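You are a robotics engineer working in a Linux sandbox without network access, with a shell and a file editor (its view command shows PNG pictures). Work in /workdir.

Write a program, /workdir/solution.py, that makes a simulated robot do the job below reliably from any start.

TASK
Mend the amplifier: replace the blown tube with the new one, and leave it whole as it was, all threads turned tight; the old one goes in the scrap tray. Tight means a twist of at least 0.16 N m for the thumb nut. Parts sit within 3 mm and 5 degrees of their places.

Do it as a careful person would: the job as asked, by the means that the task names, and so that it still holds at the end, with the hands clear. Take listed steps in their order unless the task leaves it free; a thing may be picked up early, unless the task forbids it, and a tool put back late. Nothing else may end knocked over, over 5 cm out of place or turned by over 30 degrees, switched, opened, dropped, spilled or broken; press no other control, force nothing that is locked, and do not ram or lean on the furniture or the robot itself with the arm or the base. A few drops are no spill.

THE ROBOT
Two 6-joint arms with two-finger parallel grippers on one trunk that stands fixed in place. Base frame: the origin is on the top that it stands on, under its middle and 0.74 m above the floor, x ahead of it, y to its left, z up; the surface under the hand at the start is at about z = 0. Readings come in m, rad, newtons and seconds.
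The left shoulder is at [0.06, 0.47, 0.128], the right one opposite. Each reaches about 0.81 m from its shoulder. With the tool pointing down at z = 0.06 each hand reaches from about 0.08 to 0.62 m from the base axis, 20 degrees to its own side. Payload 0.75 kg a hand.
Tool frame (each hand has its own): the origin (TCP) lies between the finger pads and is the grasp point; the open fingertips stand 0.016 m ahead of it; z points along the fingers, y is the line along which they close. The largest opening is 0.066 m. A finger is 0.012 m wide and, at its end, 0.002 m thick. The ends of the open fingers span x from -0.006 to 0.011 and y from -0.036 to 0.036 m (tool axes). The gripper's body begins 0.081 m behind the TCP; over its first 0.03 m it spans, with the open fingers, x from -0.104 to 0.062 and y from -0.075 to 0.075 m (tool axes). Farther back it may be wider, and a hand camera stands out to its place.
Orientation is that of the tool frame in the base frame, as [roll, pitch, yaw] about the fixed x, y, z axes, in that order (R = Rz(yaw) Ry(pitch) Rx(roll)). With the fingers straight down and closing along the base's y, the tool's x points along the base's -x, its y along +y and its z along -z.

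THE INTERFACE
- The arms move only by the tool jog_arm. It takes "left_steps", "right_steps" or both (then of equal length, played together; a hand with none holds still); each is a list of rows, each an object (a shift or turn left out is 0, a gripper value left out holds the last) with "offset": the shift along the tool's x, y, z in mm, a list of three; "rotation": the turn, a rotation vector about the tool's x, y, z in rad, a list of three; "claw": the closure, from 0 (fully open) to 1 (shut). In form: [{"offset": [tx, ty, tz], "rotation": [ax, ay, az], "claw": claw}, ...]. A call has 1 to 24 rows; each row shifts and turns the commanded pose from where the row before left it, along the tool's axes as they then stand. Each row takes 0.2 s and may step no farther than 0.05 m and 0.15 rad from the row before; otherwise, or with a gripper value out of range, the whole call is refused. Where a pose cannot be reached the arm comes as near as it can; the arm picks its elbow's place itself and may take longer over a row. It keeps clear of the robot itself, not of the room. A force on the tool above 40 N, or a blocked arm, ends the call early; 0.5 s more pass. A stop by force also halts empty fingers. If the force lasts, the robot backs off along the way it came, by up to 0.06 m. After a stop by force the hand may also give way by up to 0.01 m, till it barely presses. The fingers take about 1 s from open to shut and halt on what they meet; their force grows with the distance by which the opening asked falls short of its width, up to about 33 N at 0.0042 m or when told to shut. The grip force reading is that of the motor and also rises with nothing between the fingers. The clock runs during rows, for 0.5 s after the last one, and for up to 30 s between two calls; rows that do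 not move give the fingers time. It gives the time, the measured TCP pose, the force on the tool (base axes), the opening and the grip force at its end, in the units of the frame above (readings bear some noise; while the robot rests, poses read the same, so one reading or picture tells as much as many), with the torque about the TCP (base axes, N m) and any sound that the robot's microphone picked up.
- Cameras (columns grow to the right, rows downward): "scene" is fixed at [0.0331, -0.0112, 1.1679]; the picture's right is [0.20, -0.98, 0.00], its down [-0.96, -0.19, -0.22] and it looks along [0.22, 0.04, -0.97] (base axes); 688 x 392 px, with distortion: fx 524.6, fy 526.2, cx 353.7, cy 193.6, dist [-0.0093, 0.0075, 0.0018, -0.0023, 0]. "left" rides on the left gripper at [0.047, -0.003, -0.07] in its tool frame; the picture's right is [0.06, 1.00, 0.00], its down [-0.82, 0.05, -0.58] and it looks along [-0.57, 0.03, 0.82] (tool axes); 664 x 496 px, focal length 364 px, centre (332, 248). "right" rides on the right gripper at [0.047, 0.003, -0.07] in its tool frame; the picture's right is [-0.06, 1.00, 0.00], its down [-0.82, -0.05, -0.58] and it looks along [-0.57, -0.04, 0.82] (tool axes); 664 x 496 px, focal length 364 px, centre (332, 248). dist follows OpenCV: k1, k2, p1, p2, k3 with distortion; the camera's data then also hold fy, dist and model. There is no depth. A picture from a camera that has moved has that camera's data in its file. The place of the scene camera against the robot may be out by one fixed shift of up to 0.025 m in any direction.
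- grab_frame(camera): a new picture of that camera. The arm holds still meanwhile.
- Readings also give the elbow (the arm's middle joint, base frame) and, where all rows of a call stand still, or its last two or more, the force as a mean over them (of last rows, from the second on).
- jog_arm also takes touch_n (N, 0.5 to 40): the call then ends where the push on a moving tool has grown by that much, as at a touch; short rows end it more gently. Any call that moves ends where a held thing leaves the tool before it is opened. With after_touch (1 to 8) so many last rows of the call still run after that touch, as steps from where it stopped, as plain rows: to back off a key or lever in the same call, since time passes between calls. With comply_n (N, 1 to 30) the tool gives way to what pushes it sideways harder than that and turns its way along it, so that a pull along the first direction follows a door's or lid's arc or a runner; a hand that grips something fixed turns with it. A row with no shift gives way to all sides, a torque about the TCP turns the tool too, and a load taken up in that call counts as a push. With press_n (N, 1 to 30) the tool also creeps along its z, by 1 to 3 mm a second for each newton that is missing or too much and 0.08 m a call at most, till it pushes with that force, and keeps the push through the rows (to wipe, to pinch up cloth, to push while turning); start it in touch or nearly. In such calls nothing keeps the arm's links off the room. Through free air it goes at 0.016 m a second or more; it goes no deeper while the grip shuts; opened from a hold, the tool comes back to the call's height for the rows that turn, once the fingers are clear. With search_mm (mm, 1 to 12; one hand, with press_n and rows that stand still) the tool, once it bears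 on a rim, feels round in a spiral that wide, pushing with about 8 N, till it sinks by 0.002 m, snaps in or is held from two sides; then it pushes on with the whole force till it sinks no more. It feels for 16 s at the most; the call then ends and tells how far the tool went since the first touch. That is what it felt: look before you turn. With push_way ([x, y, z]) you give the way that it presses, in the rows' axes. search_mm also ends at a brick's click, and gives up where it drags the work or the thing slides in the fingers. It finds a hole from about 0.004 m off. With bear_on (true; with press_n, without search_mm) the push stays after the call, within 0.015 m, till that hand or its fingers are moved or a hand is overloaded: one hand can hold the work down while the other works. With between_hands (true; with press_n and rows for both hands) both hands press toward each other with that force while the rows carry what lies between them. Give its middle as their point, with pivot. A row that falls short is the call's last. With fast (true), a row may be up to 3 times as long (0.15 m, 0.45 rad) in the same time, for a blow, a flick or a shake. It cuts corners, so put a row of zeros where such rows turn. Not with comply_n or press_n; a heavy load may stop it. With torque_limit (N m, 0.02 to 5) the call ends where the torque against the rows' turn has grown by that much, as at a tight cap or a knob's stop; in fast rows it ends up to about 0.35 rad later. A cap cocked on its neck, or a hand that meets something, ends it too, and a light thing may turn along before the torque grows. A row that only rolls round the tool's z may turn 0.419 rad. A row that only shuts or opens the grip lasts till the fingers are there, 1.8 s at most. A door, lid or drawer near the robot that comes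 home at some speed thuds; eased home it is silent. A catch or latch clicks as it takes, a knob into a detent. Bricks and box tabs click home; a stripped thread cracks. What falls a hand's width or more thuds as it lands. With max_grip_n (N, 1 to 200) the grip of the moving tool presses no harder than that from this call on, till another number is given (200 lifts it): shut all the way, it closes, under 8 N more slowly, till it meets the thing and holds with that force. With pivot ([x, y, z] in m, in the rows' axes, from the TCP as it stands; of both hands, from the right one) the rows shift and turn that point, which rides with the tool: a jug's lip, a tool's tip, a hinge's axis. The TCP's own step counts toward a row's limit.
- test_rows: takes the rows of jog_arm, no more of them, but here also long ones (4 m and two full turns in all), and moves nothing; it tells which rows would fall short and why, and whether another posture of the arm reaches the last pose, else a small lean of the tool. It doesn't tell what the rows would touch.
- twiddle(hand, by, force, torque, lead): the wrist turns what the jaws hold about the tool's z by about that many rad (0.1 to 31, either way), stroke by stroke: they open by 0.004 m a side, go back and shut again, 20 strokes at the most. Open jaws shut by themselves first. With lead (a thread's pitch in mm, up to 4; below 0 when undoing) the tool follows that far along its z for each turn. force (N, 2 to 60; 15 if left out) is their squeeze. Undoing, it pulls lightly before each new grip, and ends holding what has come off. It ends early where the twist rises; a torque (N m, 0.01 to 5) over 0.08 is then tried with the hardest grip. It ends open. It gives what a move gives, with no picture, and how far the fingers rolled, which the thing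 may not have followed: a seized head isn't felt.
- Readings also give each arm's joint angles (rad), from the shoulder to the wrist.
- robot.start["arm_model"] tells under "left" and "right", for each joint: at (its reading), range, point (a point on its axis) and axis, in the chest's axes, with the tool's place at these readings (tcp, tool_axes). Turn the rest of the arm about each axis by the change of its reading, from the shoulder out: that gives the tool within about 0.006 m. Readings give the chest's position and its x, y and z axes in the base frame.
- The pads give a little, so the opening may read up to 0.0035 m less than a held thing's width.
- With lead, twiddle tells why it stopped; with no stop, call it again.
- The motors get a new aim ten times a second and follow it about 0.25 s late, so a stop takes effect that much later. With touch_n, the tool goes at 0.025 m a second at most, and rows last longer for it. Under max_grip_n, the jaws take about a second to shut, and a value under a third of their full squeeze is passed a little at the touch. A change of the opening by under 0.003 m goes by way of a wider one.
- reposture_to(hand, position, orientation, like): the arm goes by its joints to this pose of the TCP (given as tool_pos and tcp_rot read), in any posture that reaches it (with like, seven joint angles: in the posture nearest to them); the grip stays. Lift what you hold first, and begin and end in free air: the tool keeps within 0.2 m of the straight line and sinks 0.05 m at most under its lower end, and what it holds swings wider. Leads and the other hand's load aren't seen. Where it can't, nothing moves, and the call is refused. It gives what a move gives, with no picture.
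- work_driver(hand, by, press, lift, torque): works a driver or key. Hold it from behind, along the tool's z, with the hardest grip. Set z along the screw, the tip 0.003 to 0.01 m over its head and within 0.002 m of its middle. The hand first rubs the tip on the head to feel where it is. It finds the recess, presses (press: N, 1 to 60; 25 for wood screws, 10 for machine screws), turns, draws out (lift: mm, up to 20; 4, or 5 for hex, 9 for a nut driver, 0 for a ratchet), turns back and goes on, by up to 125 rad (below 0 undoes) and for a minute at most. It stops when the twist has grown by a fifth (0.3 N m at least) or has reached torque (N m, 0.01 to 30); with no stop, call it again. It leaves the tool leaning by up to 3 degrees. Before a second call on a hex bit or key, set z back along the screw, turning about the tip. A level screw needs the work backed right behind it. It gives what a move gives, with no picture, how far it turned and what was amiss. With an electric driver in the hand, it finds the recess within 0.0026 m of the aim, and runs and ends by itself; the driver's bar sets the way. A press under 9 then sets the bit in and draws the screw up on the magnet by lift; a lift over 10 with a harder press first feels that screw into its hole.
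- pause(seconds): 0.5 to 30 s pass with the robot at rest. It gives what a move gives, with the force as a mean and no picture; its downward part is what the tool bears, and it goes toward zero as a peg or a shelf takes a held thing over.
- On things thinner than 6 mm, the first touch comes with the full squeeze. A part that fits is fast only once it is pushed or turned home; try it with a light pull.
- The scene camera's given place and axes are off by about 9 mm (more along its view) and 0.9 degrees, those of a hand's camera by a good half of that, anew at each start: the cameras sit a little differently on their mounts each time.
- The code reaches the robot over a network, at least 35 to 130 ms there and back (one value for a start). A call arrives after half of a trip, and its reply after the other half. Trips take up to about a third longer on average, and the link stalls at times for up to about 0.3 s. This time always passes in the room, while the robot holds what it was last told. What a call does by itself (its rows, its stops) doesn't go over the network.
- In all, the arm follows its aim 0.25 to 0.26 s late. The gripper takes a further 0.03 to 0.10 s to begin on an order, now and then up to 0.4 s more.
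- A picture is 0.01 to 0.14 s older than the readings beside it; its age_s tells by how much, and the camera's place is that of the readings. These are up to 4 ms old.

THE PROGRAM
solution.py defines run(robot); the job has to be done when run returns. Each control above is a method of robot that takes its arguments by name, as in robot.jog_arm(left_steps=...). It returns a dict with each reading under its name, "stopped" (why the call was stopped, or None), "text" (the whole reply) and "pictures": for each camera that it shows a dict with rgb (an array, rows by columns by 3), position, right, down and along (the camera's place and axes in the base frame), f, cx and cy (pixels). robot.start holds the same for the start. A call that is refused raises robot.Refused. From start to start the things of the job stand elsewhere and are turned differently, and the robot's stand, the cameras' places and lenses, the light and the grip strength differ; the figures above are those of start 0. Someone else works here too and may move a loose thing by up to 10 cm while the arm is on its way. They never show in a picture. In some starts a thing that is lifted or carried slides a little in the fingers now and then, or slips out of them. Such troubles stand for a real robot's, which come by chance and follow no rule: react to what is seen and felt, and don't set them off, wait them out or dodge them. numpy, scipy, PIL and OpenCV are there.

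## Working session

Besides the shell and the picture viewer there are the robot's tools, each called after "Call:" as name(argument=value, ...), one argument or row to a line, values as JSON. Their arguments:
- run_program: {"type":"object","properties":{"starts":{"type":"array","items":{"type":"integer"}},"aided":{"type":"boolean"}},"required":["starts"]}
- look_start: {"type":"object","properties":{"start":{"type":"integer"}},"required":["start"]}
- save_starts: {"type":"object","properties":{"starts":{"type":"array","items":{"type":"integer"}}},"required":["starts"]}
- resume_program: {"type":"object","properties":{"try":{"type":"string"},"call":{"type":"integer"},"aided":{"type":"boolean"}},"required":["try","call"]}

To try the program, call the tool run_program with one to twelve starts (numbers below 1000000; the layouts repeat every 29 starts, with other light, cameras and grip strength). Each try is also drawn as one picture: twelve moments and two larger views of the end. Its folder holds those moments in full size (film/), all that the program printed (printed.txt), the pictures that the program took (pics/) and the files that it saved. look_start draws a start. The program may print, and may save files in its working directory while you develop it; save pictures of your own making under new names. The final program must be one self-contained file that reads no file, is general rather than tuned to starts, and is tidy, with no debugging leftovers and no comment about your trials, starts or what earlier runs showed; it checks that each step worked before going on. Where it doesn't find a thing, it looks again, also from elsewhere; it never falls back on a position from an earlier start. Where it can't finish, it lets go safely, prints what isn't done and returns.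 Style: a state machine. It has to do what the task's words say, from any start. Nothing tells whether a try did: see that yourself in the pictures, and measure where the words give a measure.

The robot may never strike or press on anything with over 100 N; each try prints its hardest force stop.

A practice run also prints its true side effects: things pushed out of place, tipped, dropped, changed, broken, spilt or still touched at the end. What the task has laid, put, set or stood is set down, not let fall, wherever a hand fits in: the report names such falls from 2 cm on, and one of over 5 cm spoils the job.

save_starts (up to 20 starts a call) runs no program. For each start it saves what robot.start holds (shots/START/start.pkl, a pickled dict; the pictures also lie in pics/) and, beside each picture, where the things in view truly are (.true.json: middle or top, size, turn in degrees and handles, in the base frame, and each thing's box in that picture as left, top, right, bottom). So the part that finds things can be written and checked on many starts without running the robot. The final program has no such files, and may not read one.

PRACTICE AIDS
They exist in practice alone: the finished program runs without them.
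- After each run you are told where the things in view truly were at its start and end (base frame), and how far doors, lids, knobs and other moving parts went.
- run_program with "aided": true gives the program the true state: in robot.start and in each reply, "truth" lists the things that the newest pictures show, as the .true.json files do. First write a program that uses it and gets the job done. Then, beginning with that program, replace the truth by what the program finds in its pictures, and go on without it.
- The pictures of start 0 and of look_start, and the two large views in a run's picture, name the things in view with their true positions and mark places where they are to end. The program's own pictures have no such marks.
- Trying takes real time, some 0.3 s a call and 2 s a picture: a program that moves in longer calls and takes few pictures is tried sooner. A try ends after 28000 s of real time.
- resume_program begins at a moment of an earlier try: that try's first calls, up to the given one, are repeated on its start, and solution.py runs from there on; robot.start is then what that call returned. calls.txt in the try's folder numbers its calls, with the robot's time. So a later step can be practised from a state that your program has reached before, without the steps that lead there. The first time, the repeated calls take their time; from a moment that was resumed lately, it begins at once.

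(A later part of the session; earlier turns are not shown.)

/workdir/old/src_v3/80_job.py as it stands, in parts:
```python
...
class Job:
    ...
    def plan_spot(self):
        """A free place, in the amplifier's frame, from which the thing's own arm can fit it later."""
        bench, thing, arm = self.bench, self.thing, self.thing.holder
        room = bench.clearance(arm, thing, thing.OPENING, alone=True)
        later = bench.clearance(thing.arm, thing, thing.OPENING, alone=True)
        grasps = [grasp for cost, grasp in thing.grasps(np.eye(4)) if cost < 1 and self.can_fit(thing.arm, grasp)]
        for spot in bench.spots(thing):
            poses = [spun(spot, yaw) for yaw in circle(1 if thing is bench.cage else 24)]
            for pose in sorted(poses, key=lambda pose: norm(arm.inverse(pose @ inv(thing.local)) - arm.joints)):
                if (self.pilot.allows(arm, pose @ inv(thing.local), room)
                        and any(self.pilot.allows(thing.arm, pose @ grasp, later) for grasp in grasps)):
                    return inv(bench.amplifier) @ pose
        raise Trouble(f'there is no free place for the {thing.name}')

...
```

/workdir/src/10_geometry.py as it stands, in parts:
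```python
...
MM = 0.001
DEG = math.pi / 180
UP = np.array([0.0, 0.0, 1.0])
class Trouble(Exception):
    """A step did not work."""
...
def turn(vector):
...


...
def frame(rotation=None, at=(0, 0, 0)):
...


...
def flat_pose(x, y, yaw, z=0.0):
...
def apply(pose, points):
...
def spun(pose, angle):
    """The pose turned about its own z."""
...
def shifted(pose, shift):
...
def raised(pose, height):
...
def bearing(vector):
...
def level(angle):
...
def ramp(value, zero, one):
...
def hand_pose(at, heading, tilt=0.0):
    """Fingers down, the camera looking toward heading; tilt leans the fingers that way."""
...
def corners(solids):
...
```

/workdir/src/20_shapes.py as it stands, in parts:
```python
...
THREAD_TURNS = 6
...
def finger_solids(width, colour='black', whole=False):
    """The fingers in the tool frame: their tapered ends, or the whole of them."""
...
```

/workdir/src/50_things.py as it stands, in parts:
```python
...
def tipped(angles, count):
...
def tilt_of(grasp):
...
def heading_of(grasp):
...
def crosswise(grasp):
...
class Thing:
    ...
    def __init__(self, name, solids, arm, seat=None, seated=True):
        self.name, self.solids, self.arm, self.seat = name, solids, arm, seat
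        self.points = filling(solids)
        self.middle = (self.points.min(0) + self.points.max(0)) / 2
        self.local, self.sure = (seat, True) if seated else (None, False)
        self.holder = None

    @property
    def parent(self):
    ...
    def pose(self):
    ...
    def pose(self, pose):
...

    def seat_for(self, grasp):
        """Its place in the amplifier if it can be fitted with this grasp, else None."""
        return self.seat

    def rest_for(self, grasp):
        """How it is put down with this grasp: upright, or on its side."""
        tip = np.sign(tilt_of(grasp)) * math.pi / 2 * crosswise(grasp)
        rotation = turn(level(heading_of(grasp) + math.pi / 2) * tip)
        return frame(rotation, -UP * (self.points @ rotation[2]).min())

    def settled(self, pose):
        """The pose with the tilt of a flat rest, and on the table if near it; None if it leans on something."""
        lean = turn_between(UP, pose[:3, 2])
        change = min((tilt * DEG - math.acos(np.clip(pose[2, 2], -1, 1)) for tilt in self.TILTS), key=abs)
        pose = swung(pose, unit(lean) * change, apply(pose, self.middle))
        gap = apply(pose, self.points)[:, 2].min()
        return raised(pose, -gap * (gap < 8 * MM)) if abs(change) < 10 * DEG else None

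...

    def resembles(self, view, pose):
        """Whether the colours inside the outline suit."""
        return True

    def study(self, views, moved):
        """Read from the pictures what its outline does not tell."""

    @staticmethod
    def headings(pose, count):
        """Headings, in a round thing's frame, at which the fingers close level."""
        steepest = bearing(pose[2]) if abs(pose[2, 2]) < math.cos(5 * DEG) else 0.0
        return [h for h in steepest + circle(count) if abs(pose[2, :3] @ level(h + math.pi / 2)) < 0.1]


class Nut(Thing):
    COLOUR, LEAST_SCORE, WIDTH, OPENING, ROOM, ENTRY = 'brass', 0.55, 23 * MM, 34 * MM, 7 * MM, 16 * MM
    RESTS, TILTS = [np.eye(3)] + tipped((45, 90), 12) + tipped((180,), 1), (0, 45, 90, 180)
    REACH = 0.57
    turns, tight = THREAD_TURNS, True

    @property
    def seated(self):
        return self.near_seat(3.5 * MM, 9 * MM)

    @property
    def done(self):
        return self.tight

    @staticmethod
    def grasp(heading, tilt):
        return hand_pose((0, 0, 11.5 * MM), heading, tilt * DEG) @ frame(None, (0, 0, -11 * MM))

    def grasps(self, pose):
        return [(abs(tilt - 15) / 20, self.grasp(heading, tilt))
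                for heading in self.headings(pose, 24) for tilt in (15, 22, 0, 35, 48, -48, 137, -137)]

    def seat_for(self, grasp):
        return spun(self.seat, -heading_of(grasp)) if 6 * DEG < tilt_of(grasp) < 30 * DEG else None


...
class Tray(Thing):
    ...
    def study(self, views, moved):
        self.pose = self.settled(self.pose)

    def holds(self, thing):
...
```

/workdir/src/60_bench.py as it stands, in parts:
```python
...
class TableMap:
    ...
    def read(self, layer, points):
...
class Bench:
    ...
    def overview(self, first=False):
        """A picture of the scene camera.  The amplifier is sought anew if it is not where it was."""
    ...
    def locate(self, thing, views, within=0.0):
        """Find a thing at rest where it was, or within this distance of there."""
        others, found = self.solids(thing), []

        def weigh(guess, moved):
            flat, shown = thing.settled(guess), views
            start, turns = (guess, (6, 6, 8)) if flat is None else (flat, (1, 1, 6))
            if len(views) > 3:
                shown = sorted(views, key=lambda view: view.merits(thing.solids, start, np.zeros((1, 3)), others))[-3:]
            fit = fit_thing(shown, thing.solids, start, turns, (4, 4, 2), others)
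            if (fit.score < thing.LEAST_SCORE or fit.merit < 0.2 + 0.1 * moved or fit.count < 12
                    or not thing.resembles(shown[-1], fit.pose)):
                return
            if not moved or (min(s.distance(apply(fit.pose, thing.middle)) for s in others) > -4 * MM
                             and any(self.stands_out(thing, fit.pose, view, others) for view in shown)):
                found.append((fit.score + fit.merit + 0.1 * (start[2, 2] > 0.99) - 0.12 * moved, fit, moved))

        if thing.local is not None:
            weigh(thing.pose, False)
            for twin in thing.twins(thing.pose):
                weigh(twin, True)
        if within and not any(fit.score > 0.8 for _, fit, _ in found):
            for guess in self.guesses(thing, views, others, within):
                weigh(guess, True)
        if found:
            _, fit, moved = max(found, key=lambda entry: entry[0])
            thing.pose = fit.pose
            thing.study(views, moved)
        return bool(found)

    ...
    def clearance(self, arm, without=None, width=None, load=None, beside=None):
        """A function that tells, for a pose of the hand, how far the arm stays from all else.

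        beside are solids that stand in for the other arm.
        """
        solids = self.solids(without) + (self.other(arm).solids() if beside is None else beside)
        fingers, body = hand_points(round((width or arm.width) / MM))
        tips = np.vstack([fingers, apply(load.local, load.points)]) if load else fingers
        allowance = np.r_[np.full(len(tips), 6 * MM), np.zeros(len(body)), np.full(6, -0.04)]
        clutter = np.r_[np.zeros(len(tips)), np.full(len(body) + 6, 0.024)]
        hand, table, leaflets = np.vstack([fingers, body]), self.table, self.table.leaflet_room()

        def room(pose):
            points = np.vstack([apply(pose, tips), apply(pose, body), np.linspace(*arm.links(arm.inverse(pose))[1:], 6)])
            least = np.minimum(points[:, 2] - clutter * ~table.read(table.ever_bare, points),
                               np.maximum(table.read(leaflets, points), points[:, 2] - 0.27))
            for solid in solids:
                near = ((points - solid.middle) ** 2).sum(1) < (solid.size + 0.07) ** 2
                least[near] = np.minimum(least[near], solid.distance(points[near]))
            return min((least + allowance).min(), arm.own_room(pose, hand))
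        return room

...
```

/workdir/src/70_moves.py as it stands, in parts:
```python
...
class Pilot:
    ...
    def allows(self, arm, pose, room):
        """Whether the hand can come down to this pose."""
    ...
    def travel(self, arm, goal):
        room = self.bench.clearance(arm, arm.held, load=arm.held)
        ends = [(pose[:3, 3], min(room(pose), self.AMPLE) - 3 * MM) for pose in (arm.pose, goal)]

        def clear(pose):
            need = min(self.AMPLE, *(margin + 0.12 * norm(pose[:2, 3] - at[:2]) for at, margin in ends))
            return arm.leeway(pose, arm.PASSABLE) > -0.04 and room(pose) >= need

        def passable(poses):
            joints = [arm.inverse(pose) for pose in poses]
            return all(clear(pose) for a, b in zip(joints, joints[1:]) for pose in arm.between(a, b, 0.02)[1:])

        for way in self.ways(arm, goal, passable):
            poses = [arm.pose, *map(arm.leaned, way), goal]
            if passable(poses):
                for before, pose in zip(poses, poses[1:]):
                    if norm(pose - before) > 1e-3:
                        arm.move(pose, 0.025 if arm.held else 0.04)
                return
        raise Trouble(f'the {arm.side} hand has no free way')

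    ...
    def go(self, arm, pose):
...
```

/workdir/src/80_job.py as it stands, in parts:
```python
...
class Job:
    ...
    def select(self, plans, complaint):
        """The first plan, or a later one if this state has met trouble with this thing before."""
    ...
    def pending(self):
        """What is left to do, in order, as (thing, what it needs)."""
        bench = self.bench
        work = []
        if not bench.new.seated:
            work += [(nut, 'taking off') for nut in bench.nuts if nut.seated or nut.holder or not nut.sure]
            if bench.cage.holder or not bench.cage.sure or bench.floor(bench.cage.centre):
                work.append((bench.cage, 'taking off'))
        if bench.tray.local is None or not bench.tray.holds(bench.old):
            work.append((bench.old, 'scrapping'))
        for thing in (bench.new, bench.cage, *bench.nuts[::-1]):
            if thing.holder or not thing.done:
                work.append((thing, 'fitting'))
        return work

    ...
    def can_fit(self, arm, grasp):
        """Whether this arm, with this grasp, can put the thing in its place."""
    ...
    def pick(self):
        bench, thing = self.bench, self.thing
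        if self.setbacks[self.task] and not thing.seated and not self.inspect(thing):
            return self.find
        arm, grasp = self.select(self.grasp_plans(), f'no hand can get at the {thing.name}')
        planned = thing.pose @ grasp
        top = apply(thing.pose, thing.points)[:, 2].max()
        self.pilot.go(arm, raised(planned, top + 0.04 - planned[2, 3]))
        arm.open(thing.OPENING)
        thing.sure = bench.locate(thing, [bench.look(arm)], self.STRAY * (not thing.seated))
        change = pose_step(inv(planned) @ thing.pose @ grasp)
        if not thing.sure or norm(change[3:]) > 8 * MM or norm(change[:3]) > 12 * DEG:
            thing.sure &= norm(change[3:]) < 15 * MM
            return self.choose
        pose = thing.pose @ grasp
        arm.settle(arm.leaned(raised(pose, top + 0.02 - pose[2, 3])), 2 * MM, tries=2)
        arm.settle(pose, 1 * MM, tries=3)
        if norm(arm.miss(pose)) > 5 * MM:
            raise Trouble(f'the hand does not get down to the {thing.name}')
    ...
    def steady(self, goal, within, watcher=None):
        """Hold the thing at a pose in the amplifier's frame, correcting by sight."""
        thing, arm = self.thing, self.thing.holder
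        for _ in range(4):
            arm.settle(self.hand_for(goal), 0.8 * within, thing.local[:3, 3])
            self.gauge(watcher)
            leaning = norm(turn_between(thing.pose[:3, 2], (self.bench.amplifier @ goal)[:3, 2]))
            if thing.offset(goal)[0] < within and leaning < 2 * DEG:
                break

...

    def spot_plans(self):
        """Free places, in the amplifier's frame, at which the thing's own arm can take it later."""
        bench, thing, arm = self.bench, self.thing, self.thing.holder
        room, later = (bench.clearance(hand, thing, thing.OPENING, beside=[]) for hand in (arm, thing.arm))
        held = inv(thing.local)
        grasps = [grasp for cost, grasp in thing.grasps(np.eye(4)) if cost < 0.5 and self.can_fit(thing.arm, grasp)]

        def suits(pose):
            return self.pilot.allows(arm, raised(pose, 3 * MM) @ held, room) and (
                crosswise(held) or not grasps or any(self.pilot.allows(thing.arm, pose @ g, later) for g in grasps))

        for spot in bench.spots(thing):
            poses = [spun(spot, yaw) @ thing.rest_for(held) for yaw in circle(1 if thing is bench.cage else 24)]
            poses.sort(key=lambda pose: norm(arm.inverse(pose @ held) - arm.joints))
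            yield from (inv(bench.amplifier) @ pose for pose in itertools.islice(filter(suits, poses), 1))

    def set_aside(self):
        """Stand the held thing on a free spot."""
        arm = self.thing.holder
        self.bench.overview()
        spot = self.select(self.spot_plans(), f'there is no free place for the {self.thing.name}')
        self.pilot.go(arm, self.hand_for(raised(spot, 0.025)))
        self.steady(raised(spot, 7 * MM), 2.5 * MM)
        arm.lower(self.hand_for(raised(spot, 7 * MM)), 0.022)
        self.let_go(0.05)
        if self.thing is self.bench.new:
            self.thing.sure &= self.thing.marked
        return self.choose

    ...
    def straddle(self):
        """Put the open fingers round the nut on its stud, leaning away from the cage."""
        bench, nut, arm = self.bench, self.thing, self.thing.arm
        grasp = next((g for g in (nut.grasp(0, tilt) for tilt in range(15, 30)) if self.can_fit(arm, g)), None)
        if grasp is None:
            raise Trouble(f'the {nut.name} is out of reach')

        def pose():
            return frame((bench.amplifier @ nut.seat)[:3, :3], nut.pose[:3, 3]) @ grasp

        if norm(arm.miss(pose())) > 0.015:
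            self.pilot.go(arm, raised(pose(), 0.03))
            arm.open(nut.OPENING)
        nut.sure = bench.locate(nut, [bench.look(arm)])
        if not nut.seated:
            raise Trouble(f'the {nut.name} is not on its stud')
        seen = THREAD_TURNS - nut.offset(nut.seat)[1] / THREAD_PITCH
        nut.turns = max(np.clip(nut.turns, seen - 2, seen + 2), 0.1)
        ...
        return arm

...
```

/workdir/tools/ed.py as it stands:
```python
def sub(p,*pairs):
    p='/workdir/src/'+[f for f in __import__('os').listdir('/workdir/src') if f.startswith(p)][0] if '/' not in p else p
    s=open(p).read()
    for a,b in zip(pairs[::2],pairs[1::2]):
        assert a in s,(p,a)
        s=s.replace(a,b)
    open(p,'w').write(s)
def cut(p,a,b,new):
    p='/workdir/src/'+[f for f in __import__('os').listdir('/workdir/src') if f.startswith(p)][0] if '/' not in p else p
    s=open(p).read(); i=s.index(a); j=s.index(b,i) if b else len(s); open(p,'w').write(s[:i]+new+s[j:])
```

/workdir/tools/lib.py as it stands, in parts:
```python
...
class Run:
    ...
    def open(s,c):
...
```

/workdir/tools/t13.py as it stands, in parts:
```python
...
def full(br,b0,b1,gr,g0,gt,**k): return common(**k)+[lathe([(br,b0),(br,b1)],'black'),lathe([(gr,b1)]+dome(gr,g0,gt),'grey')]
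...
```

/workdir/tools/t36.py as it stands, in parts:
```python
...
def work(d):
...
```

```bash
cd /workdir; cat > /tmp/e.py <<'EOF'
exec(open('/workdir/tools/ed.py').read())
cut('50',"    def rest_for(self, grasp):","    def settled",'''    def rest_for(self, grasp):
        """How it is put down with this grasp: upright if the hand can tilt so far, else by quarter turns."""
        tilt = tilt_of(grasp)
        left = tilt - np.sign(tilt) * math.pi / 2 * ((abs(tilt) + 30 * DEG) // (math.pi / 2))
        rotation = turn(level(heading_of(grasp) + math.pi / 2) * (tilt - np.clip(left, -43 * DEG, 52 * DEG)))
        return frame(rotation, -UP * (self.points @ rotation[2]).min())

''')
cut('50',"    @staticmethod\n    def grasp(heading, tilt):","    def seat_for(self, grasp):\n        return spun",'''    @staticmethod
    def grasp(heading, tilt):
        """Near upright the nut lies on the wrist's axis, to be turned; else in the middle of the pads."""
        return hand_pose((0, 0, 11.5 * MM), heading, tilt * DEG) @ frame(None, (-4.5 * MM * (abs(tilt) > 30), 0, -11 * MM))

    def grasps(self, pose):
        """Grasps across the head, each raised till the fingertips clear what the nut lies on."""
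        tips, floor, found = corners(finger_solids(self.OPENING)), apply(pose, self.points)[:, 2].min(), []
        for heading, tilt in itertools.product(self.headings(pose, 24), self.HOLDS):
            grasp = self.grasp(heading, tilt)
            lift = max(floor + 3 * MM - apply(pose @ grasp, tips)[:, 2].min(), 0)
            found.append((abs(tilt - 15) / 20, shifted(grasp, pose[2, :3] * lift)))
        return found

''')
sub('50',"""    RESTS, TILTS = [np.eye(3)] + tipped((45, 90), 12) + tipped((180,), 1), (0, 45, 90, 180)
    REACH = 0.57
    turns, tight = THREAD_TURNS, True
""","""    RESTS, TILTS = [np.eye(3)] + tipped((47, 90), 12) + tipped((180,), 1), (0, 47, 90, 180)
    HOLDS = (15, 22, 0, -20, 35, 48, -42, 70, -70, 90, -90, 115, -115, 138, -132, 160, -160, 180)
    REACH = 0.57
    turns, tight = THREAD_TURNS, True
""","        self.holder = None\n\n","        self.holder, self.parked = None, False\n\n")
sub('60',"""        allowance = np.r_[np.full(len(tips), 6 * MM), np.zeros(len(body)), np.full(6, -0.04)]
""","""        allowance = np.r_[np.full(len(tips), 6 * MM), np.zeros(len(body)), np.full(6, -0.04)]
        allowance[:len(fingers)] *= ramp(fingers[:, 2], -0.04, 0)
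""",
"""        def weigh(guess, moved):
            flat, shown = thing.settled(guess), views
            start, turns = (guess, (6, 6, 8)) if flat is None else (flat, (1, 1, 6))
""","""        def weigh(guess, moved, askew=False):
            flat, shown = thing.settled(guess), views
            start, turns = (guess, (6 + 8 * askew,) * 3) if askew or flat is None else (flat, (1, 1, 6))
""","found.append((fit.score + fit.merit + 0.1 * (start[2, 2] > 0.99) - 0.12 * moved, fit, moved))",
"""favour = -0.12 if askew else 0.1 * (start[2, 2] > 0.99)
                found.append((fit.score + fit.merit + favour - 0.12 * moved, fit, moved))
                found.sort(key=lambda entry: -entry[0])""",
"""        if found:
            _, fit, moved = max(found, key=lambda entry: entry[0])
""","""        if within and found and found[0][1].score < 0.75:
            weigh(found[0][1].pose, found[0][2], askew=True)
        if found:
            _, fit, moved = found[0]
""")
sub('50',"""        self.pose = self.settled(self.pose)
""","""        self.pose = flat_pose(*self.pose[:2, 3], bearing(self.pose[:, 0]))
""")
sub('70',"""        ends = [(pose[:3, 3], min(room(pose)""","""        if room(goal) < 0:
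            raise Trouble(f'the {arm.side} hand has no room where it should go')
        ends = [(pose[:3, 3], min(room(pose)""")
sub('80',"""            work += [(nut, 'taking off') for nut in bench.nuts if nut.seated or nut.holder or not nut.sure]
            if bench.cage.holder or not bench.cage.sure or bench.floor(bench.cage.centre):
                work.append((bench.cage, 'taking off'))
""","""            work = [(thing, 'taking off') for thing in (*bench.nuts, bench.cage) if not thing.parked]
            # A fallen nut that no hand could get at waits till the cage is off.
            work.sort(key=lambda job: not job[0].seated and self.setbacks['pick', job[0]] > 0)
""","""        self.pilot.go(arm, raised(planned, top + 0.04 - planned[2, 3]))
        arm.open(thing.OPENING)
""","""        arm.open(thing.OPENING)
        self.pilot.go(arm, raised(planned, top + 0.04 - planned[2, 3]))
""","""            self.pilot.go(arm, raised(pose(), 0.03))
            arm.open(nut.OPENING)
""","""            arm.open(nut.OPENING)
            self.pilot.go(arm, raised(pose(), 0.03))
""")
cut('80',"    def spot_plans","        for spot in bench.spots",'''    def spot_plans(self):
        """Free places, in the amplifier's frame, at which the thing's own arm can take it better later."""
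        bench, thing, arm = self.bench, self.thing, self.thing.holder
        room, later = (bench.clearance(hand, thing, thing.OPENING, beside=[]) for hand in (arm, thing.arm))
        held = inv(thing.local)
        rest = thing.rest_for(held)
        if crosswise(held):
            grasps = [grasp for _, grasp in thing.grasps(rest) if thing.rest_for(grasp)[2, 2] > rest[2, 2] + 0.5]
        else:
            grasps = [grasp for cost, grasp in thing.grasps(np.eye(4)) if cost < 0.5 and self.can_fit(thing.arm, grasp)]

        def suits(pose):
            return self.pilot.allows(arm, raised(pose, 3 * MM) @ held, room) and (
                not grasps or any(self.pilot.allows(thing.arm, pose @ grasp, later, 4 * MM) for grasp in grasps))

''')
sub('80',"spun(spot, yaw) @ thing.rest_for(held) for","spun(spot, yaw) @ rest for","pose @ grasp, later, 4 * MM)","pose @ grasp, later)",
"""        arm = self.thing.holder
        self.bench.overview()
        spot = self.select(self.spot_plans(), f'there is no free place for the {self.thing.name}')""","""        thing, arm = self.thing, self.thing.holder
        self.bench.overview()
        spot = self.select(self.spot_plans(), f'there is no free place for the {thing.name}')""",
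"""        if self.thing is self.bench.new:
            self.thing.sure &= self.thing.marked
""","""        thing.parked = thing.sure and thing.upright
        if thing is self.bench.new:
            thing.sure &= thing.marked
""")
EOF
python3 /tmp/e.py; tools/mock2 -r -o | grep -E '!!|LIMIT|Error|Trace|Stopped' | head; wc -l /tmp/m1 /tmp/m2
```

```text
  14 /tmp/m1
  15 /tmp/m2
  29 total
```

```bash
cd /workdir && wc -l src/* && ls runs | tail -20
```

```text
  209 src/10_geometry.py
   83 src/20_shapes.py
  296 src/30_vision.py
  304 src/40_arm.py
  256 src/50_things.py
  279 src/60_bench.py
   91 src/70_moves.py
  561 src/80_job.py
 2079 total
023_start1000
023_start120
023_start121
023_start124
023_start126
023_start134
023_start143
023_start54321
024_start149
024_start150
024_start153
024_start155
024_start156
024_start157
024_start163
024_start164
024_start166
024_start171
024_start172
024_start173
```

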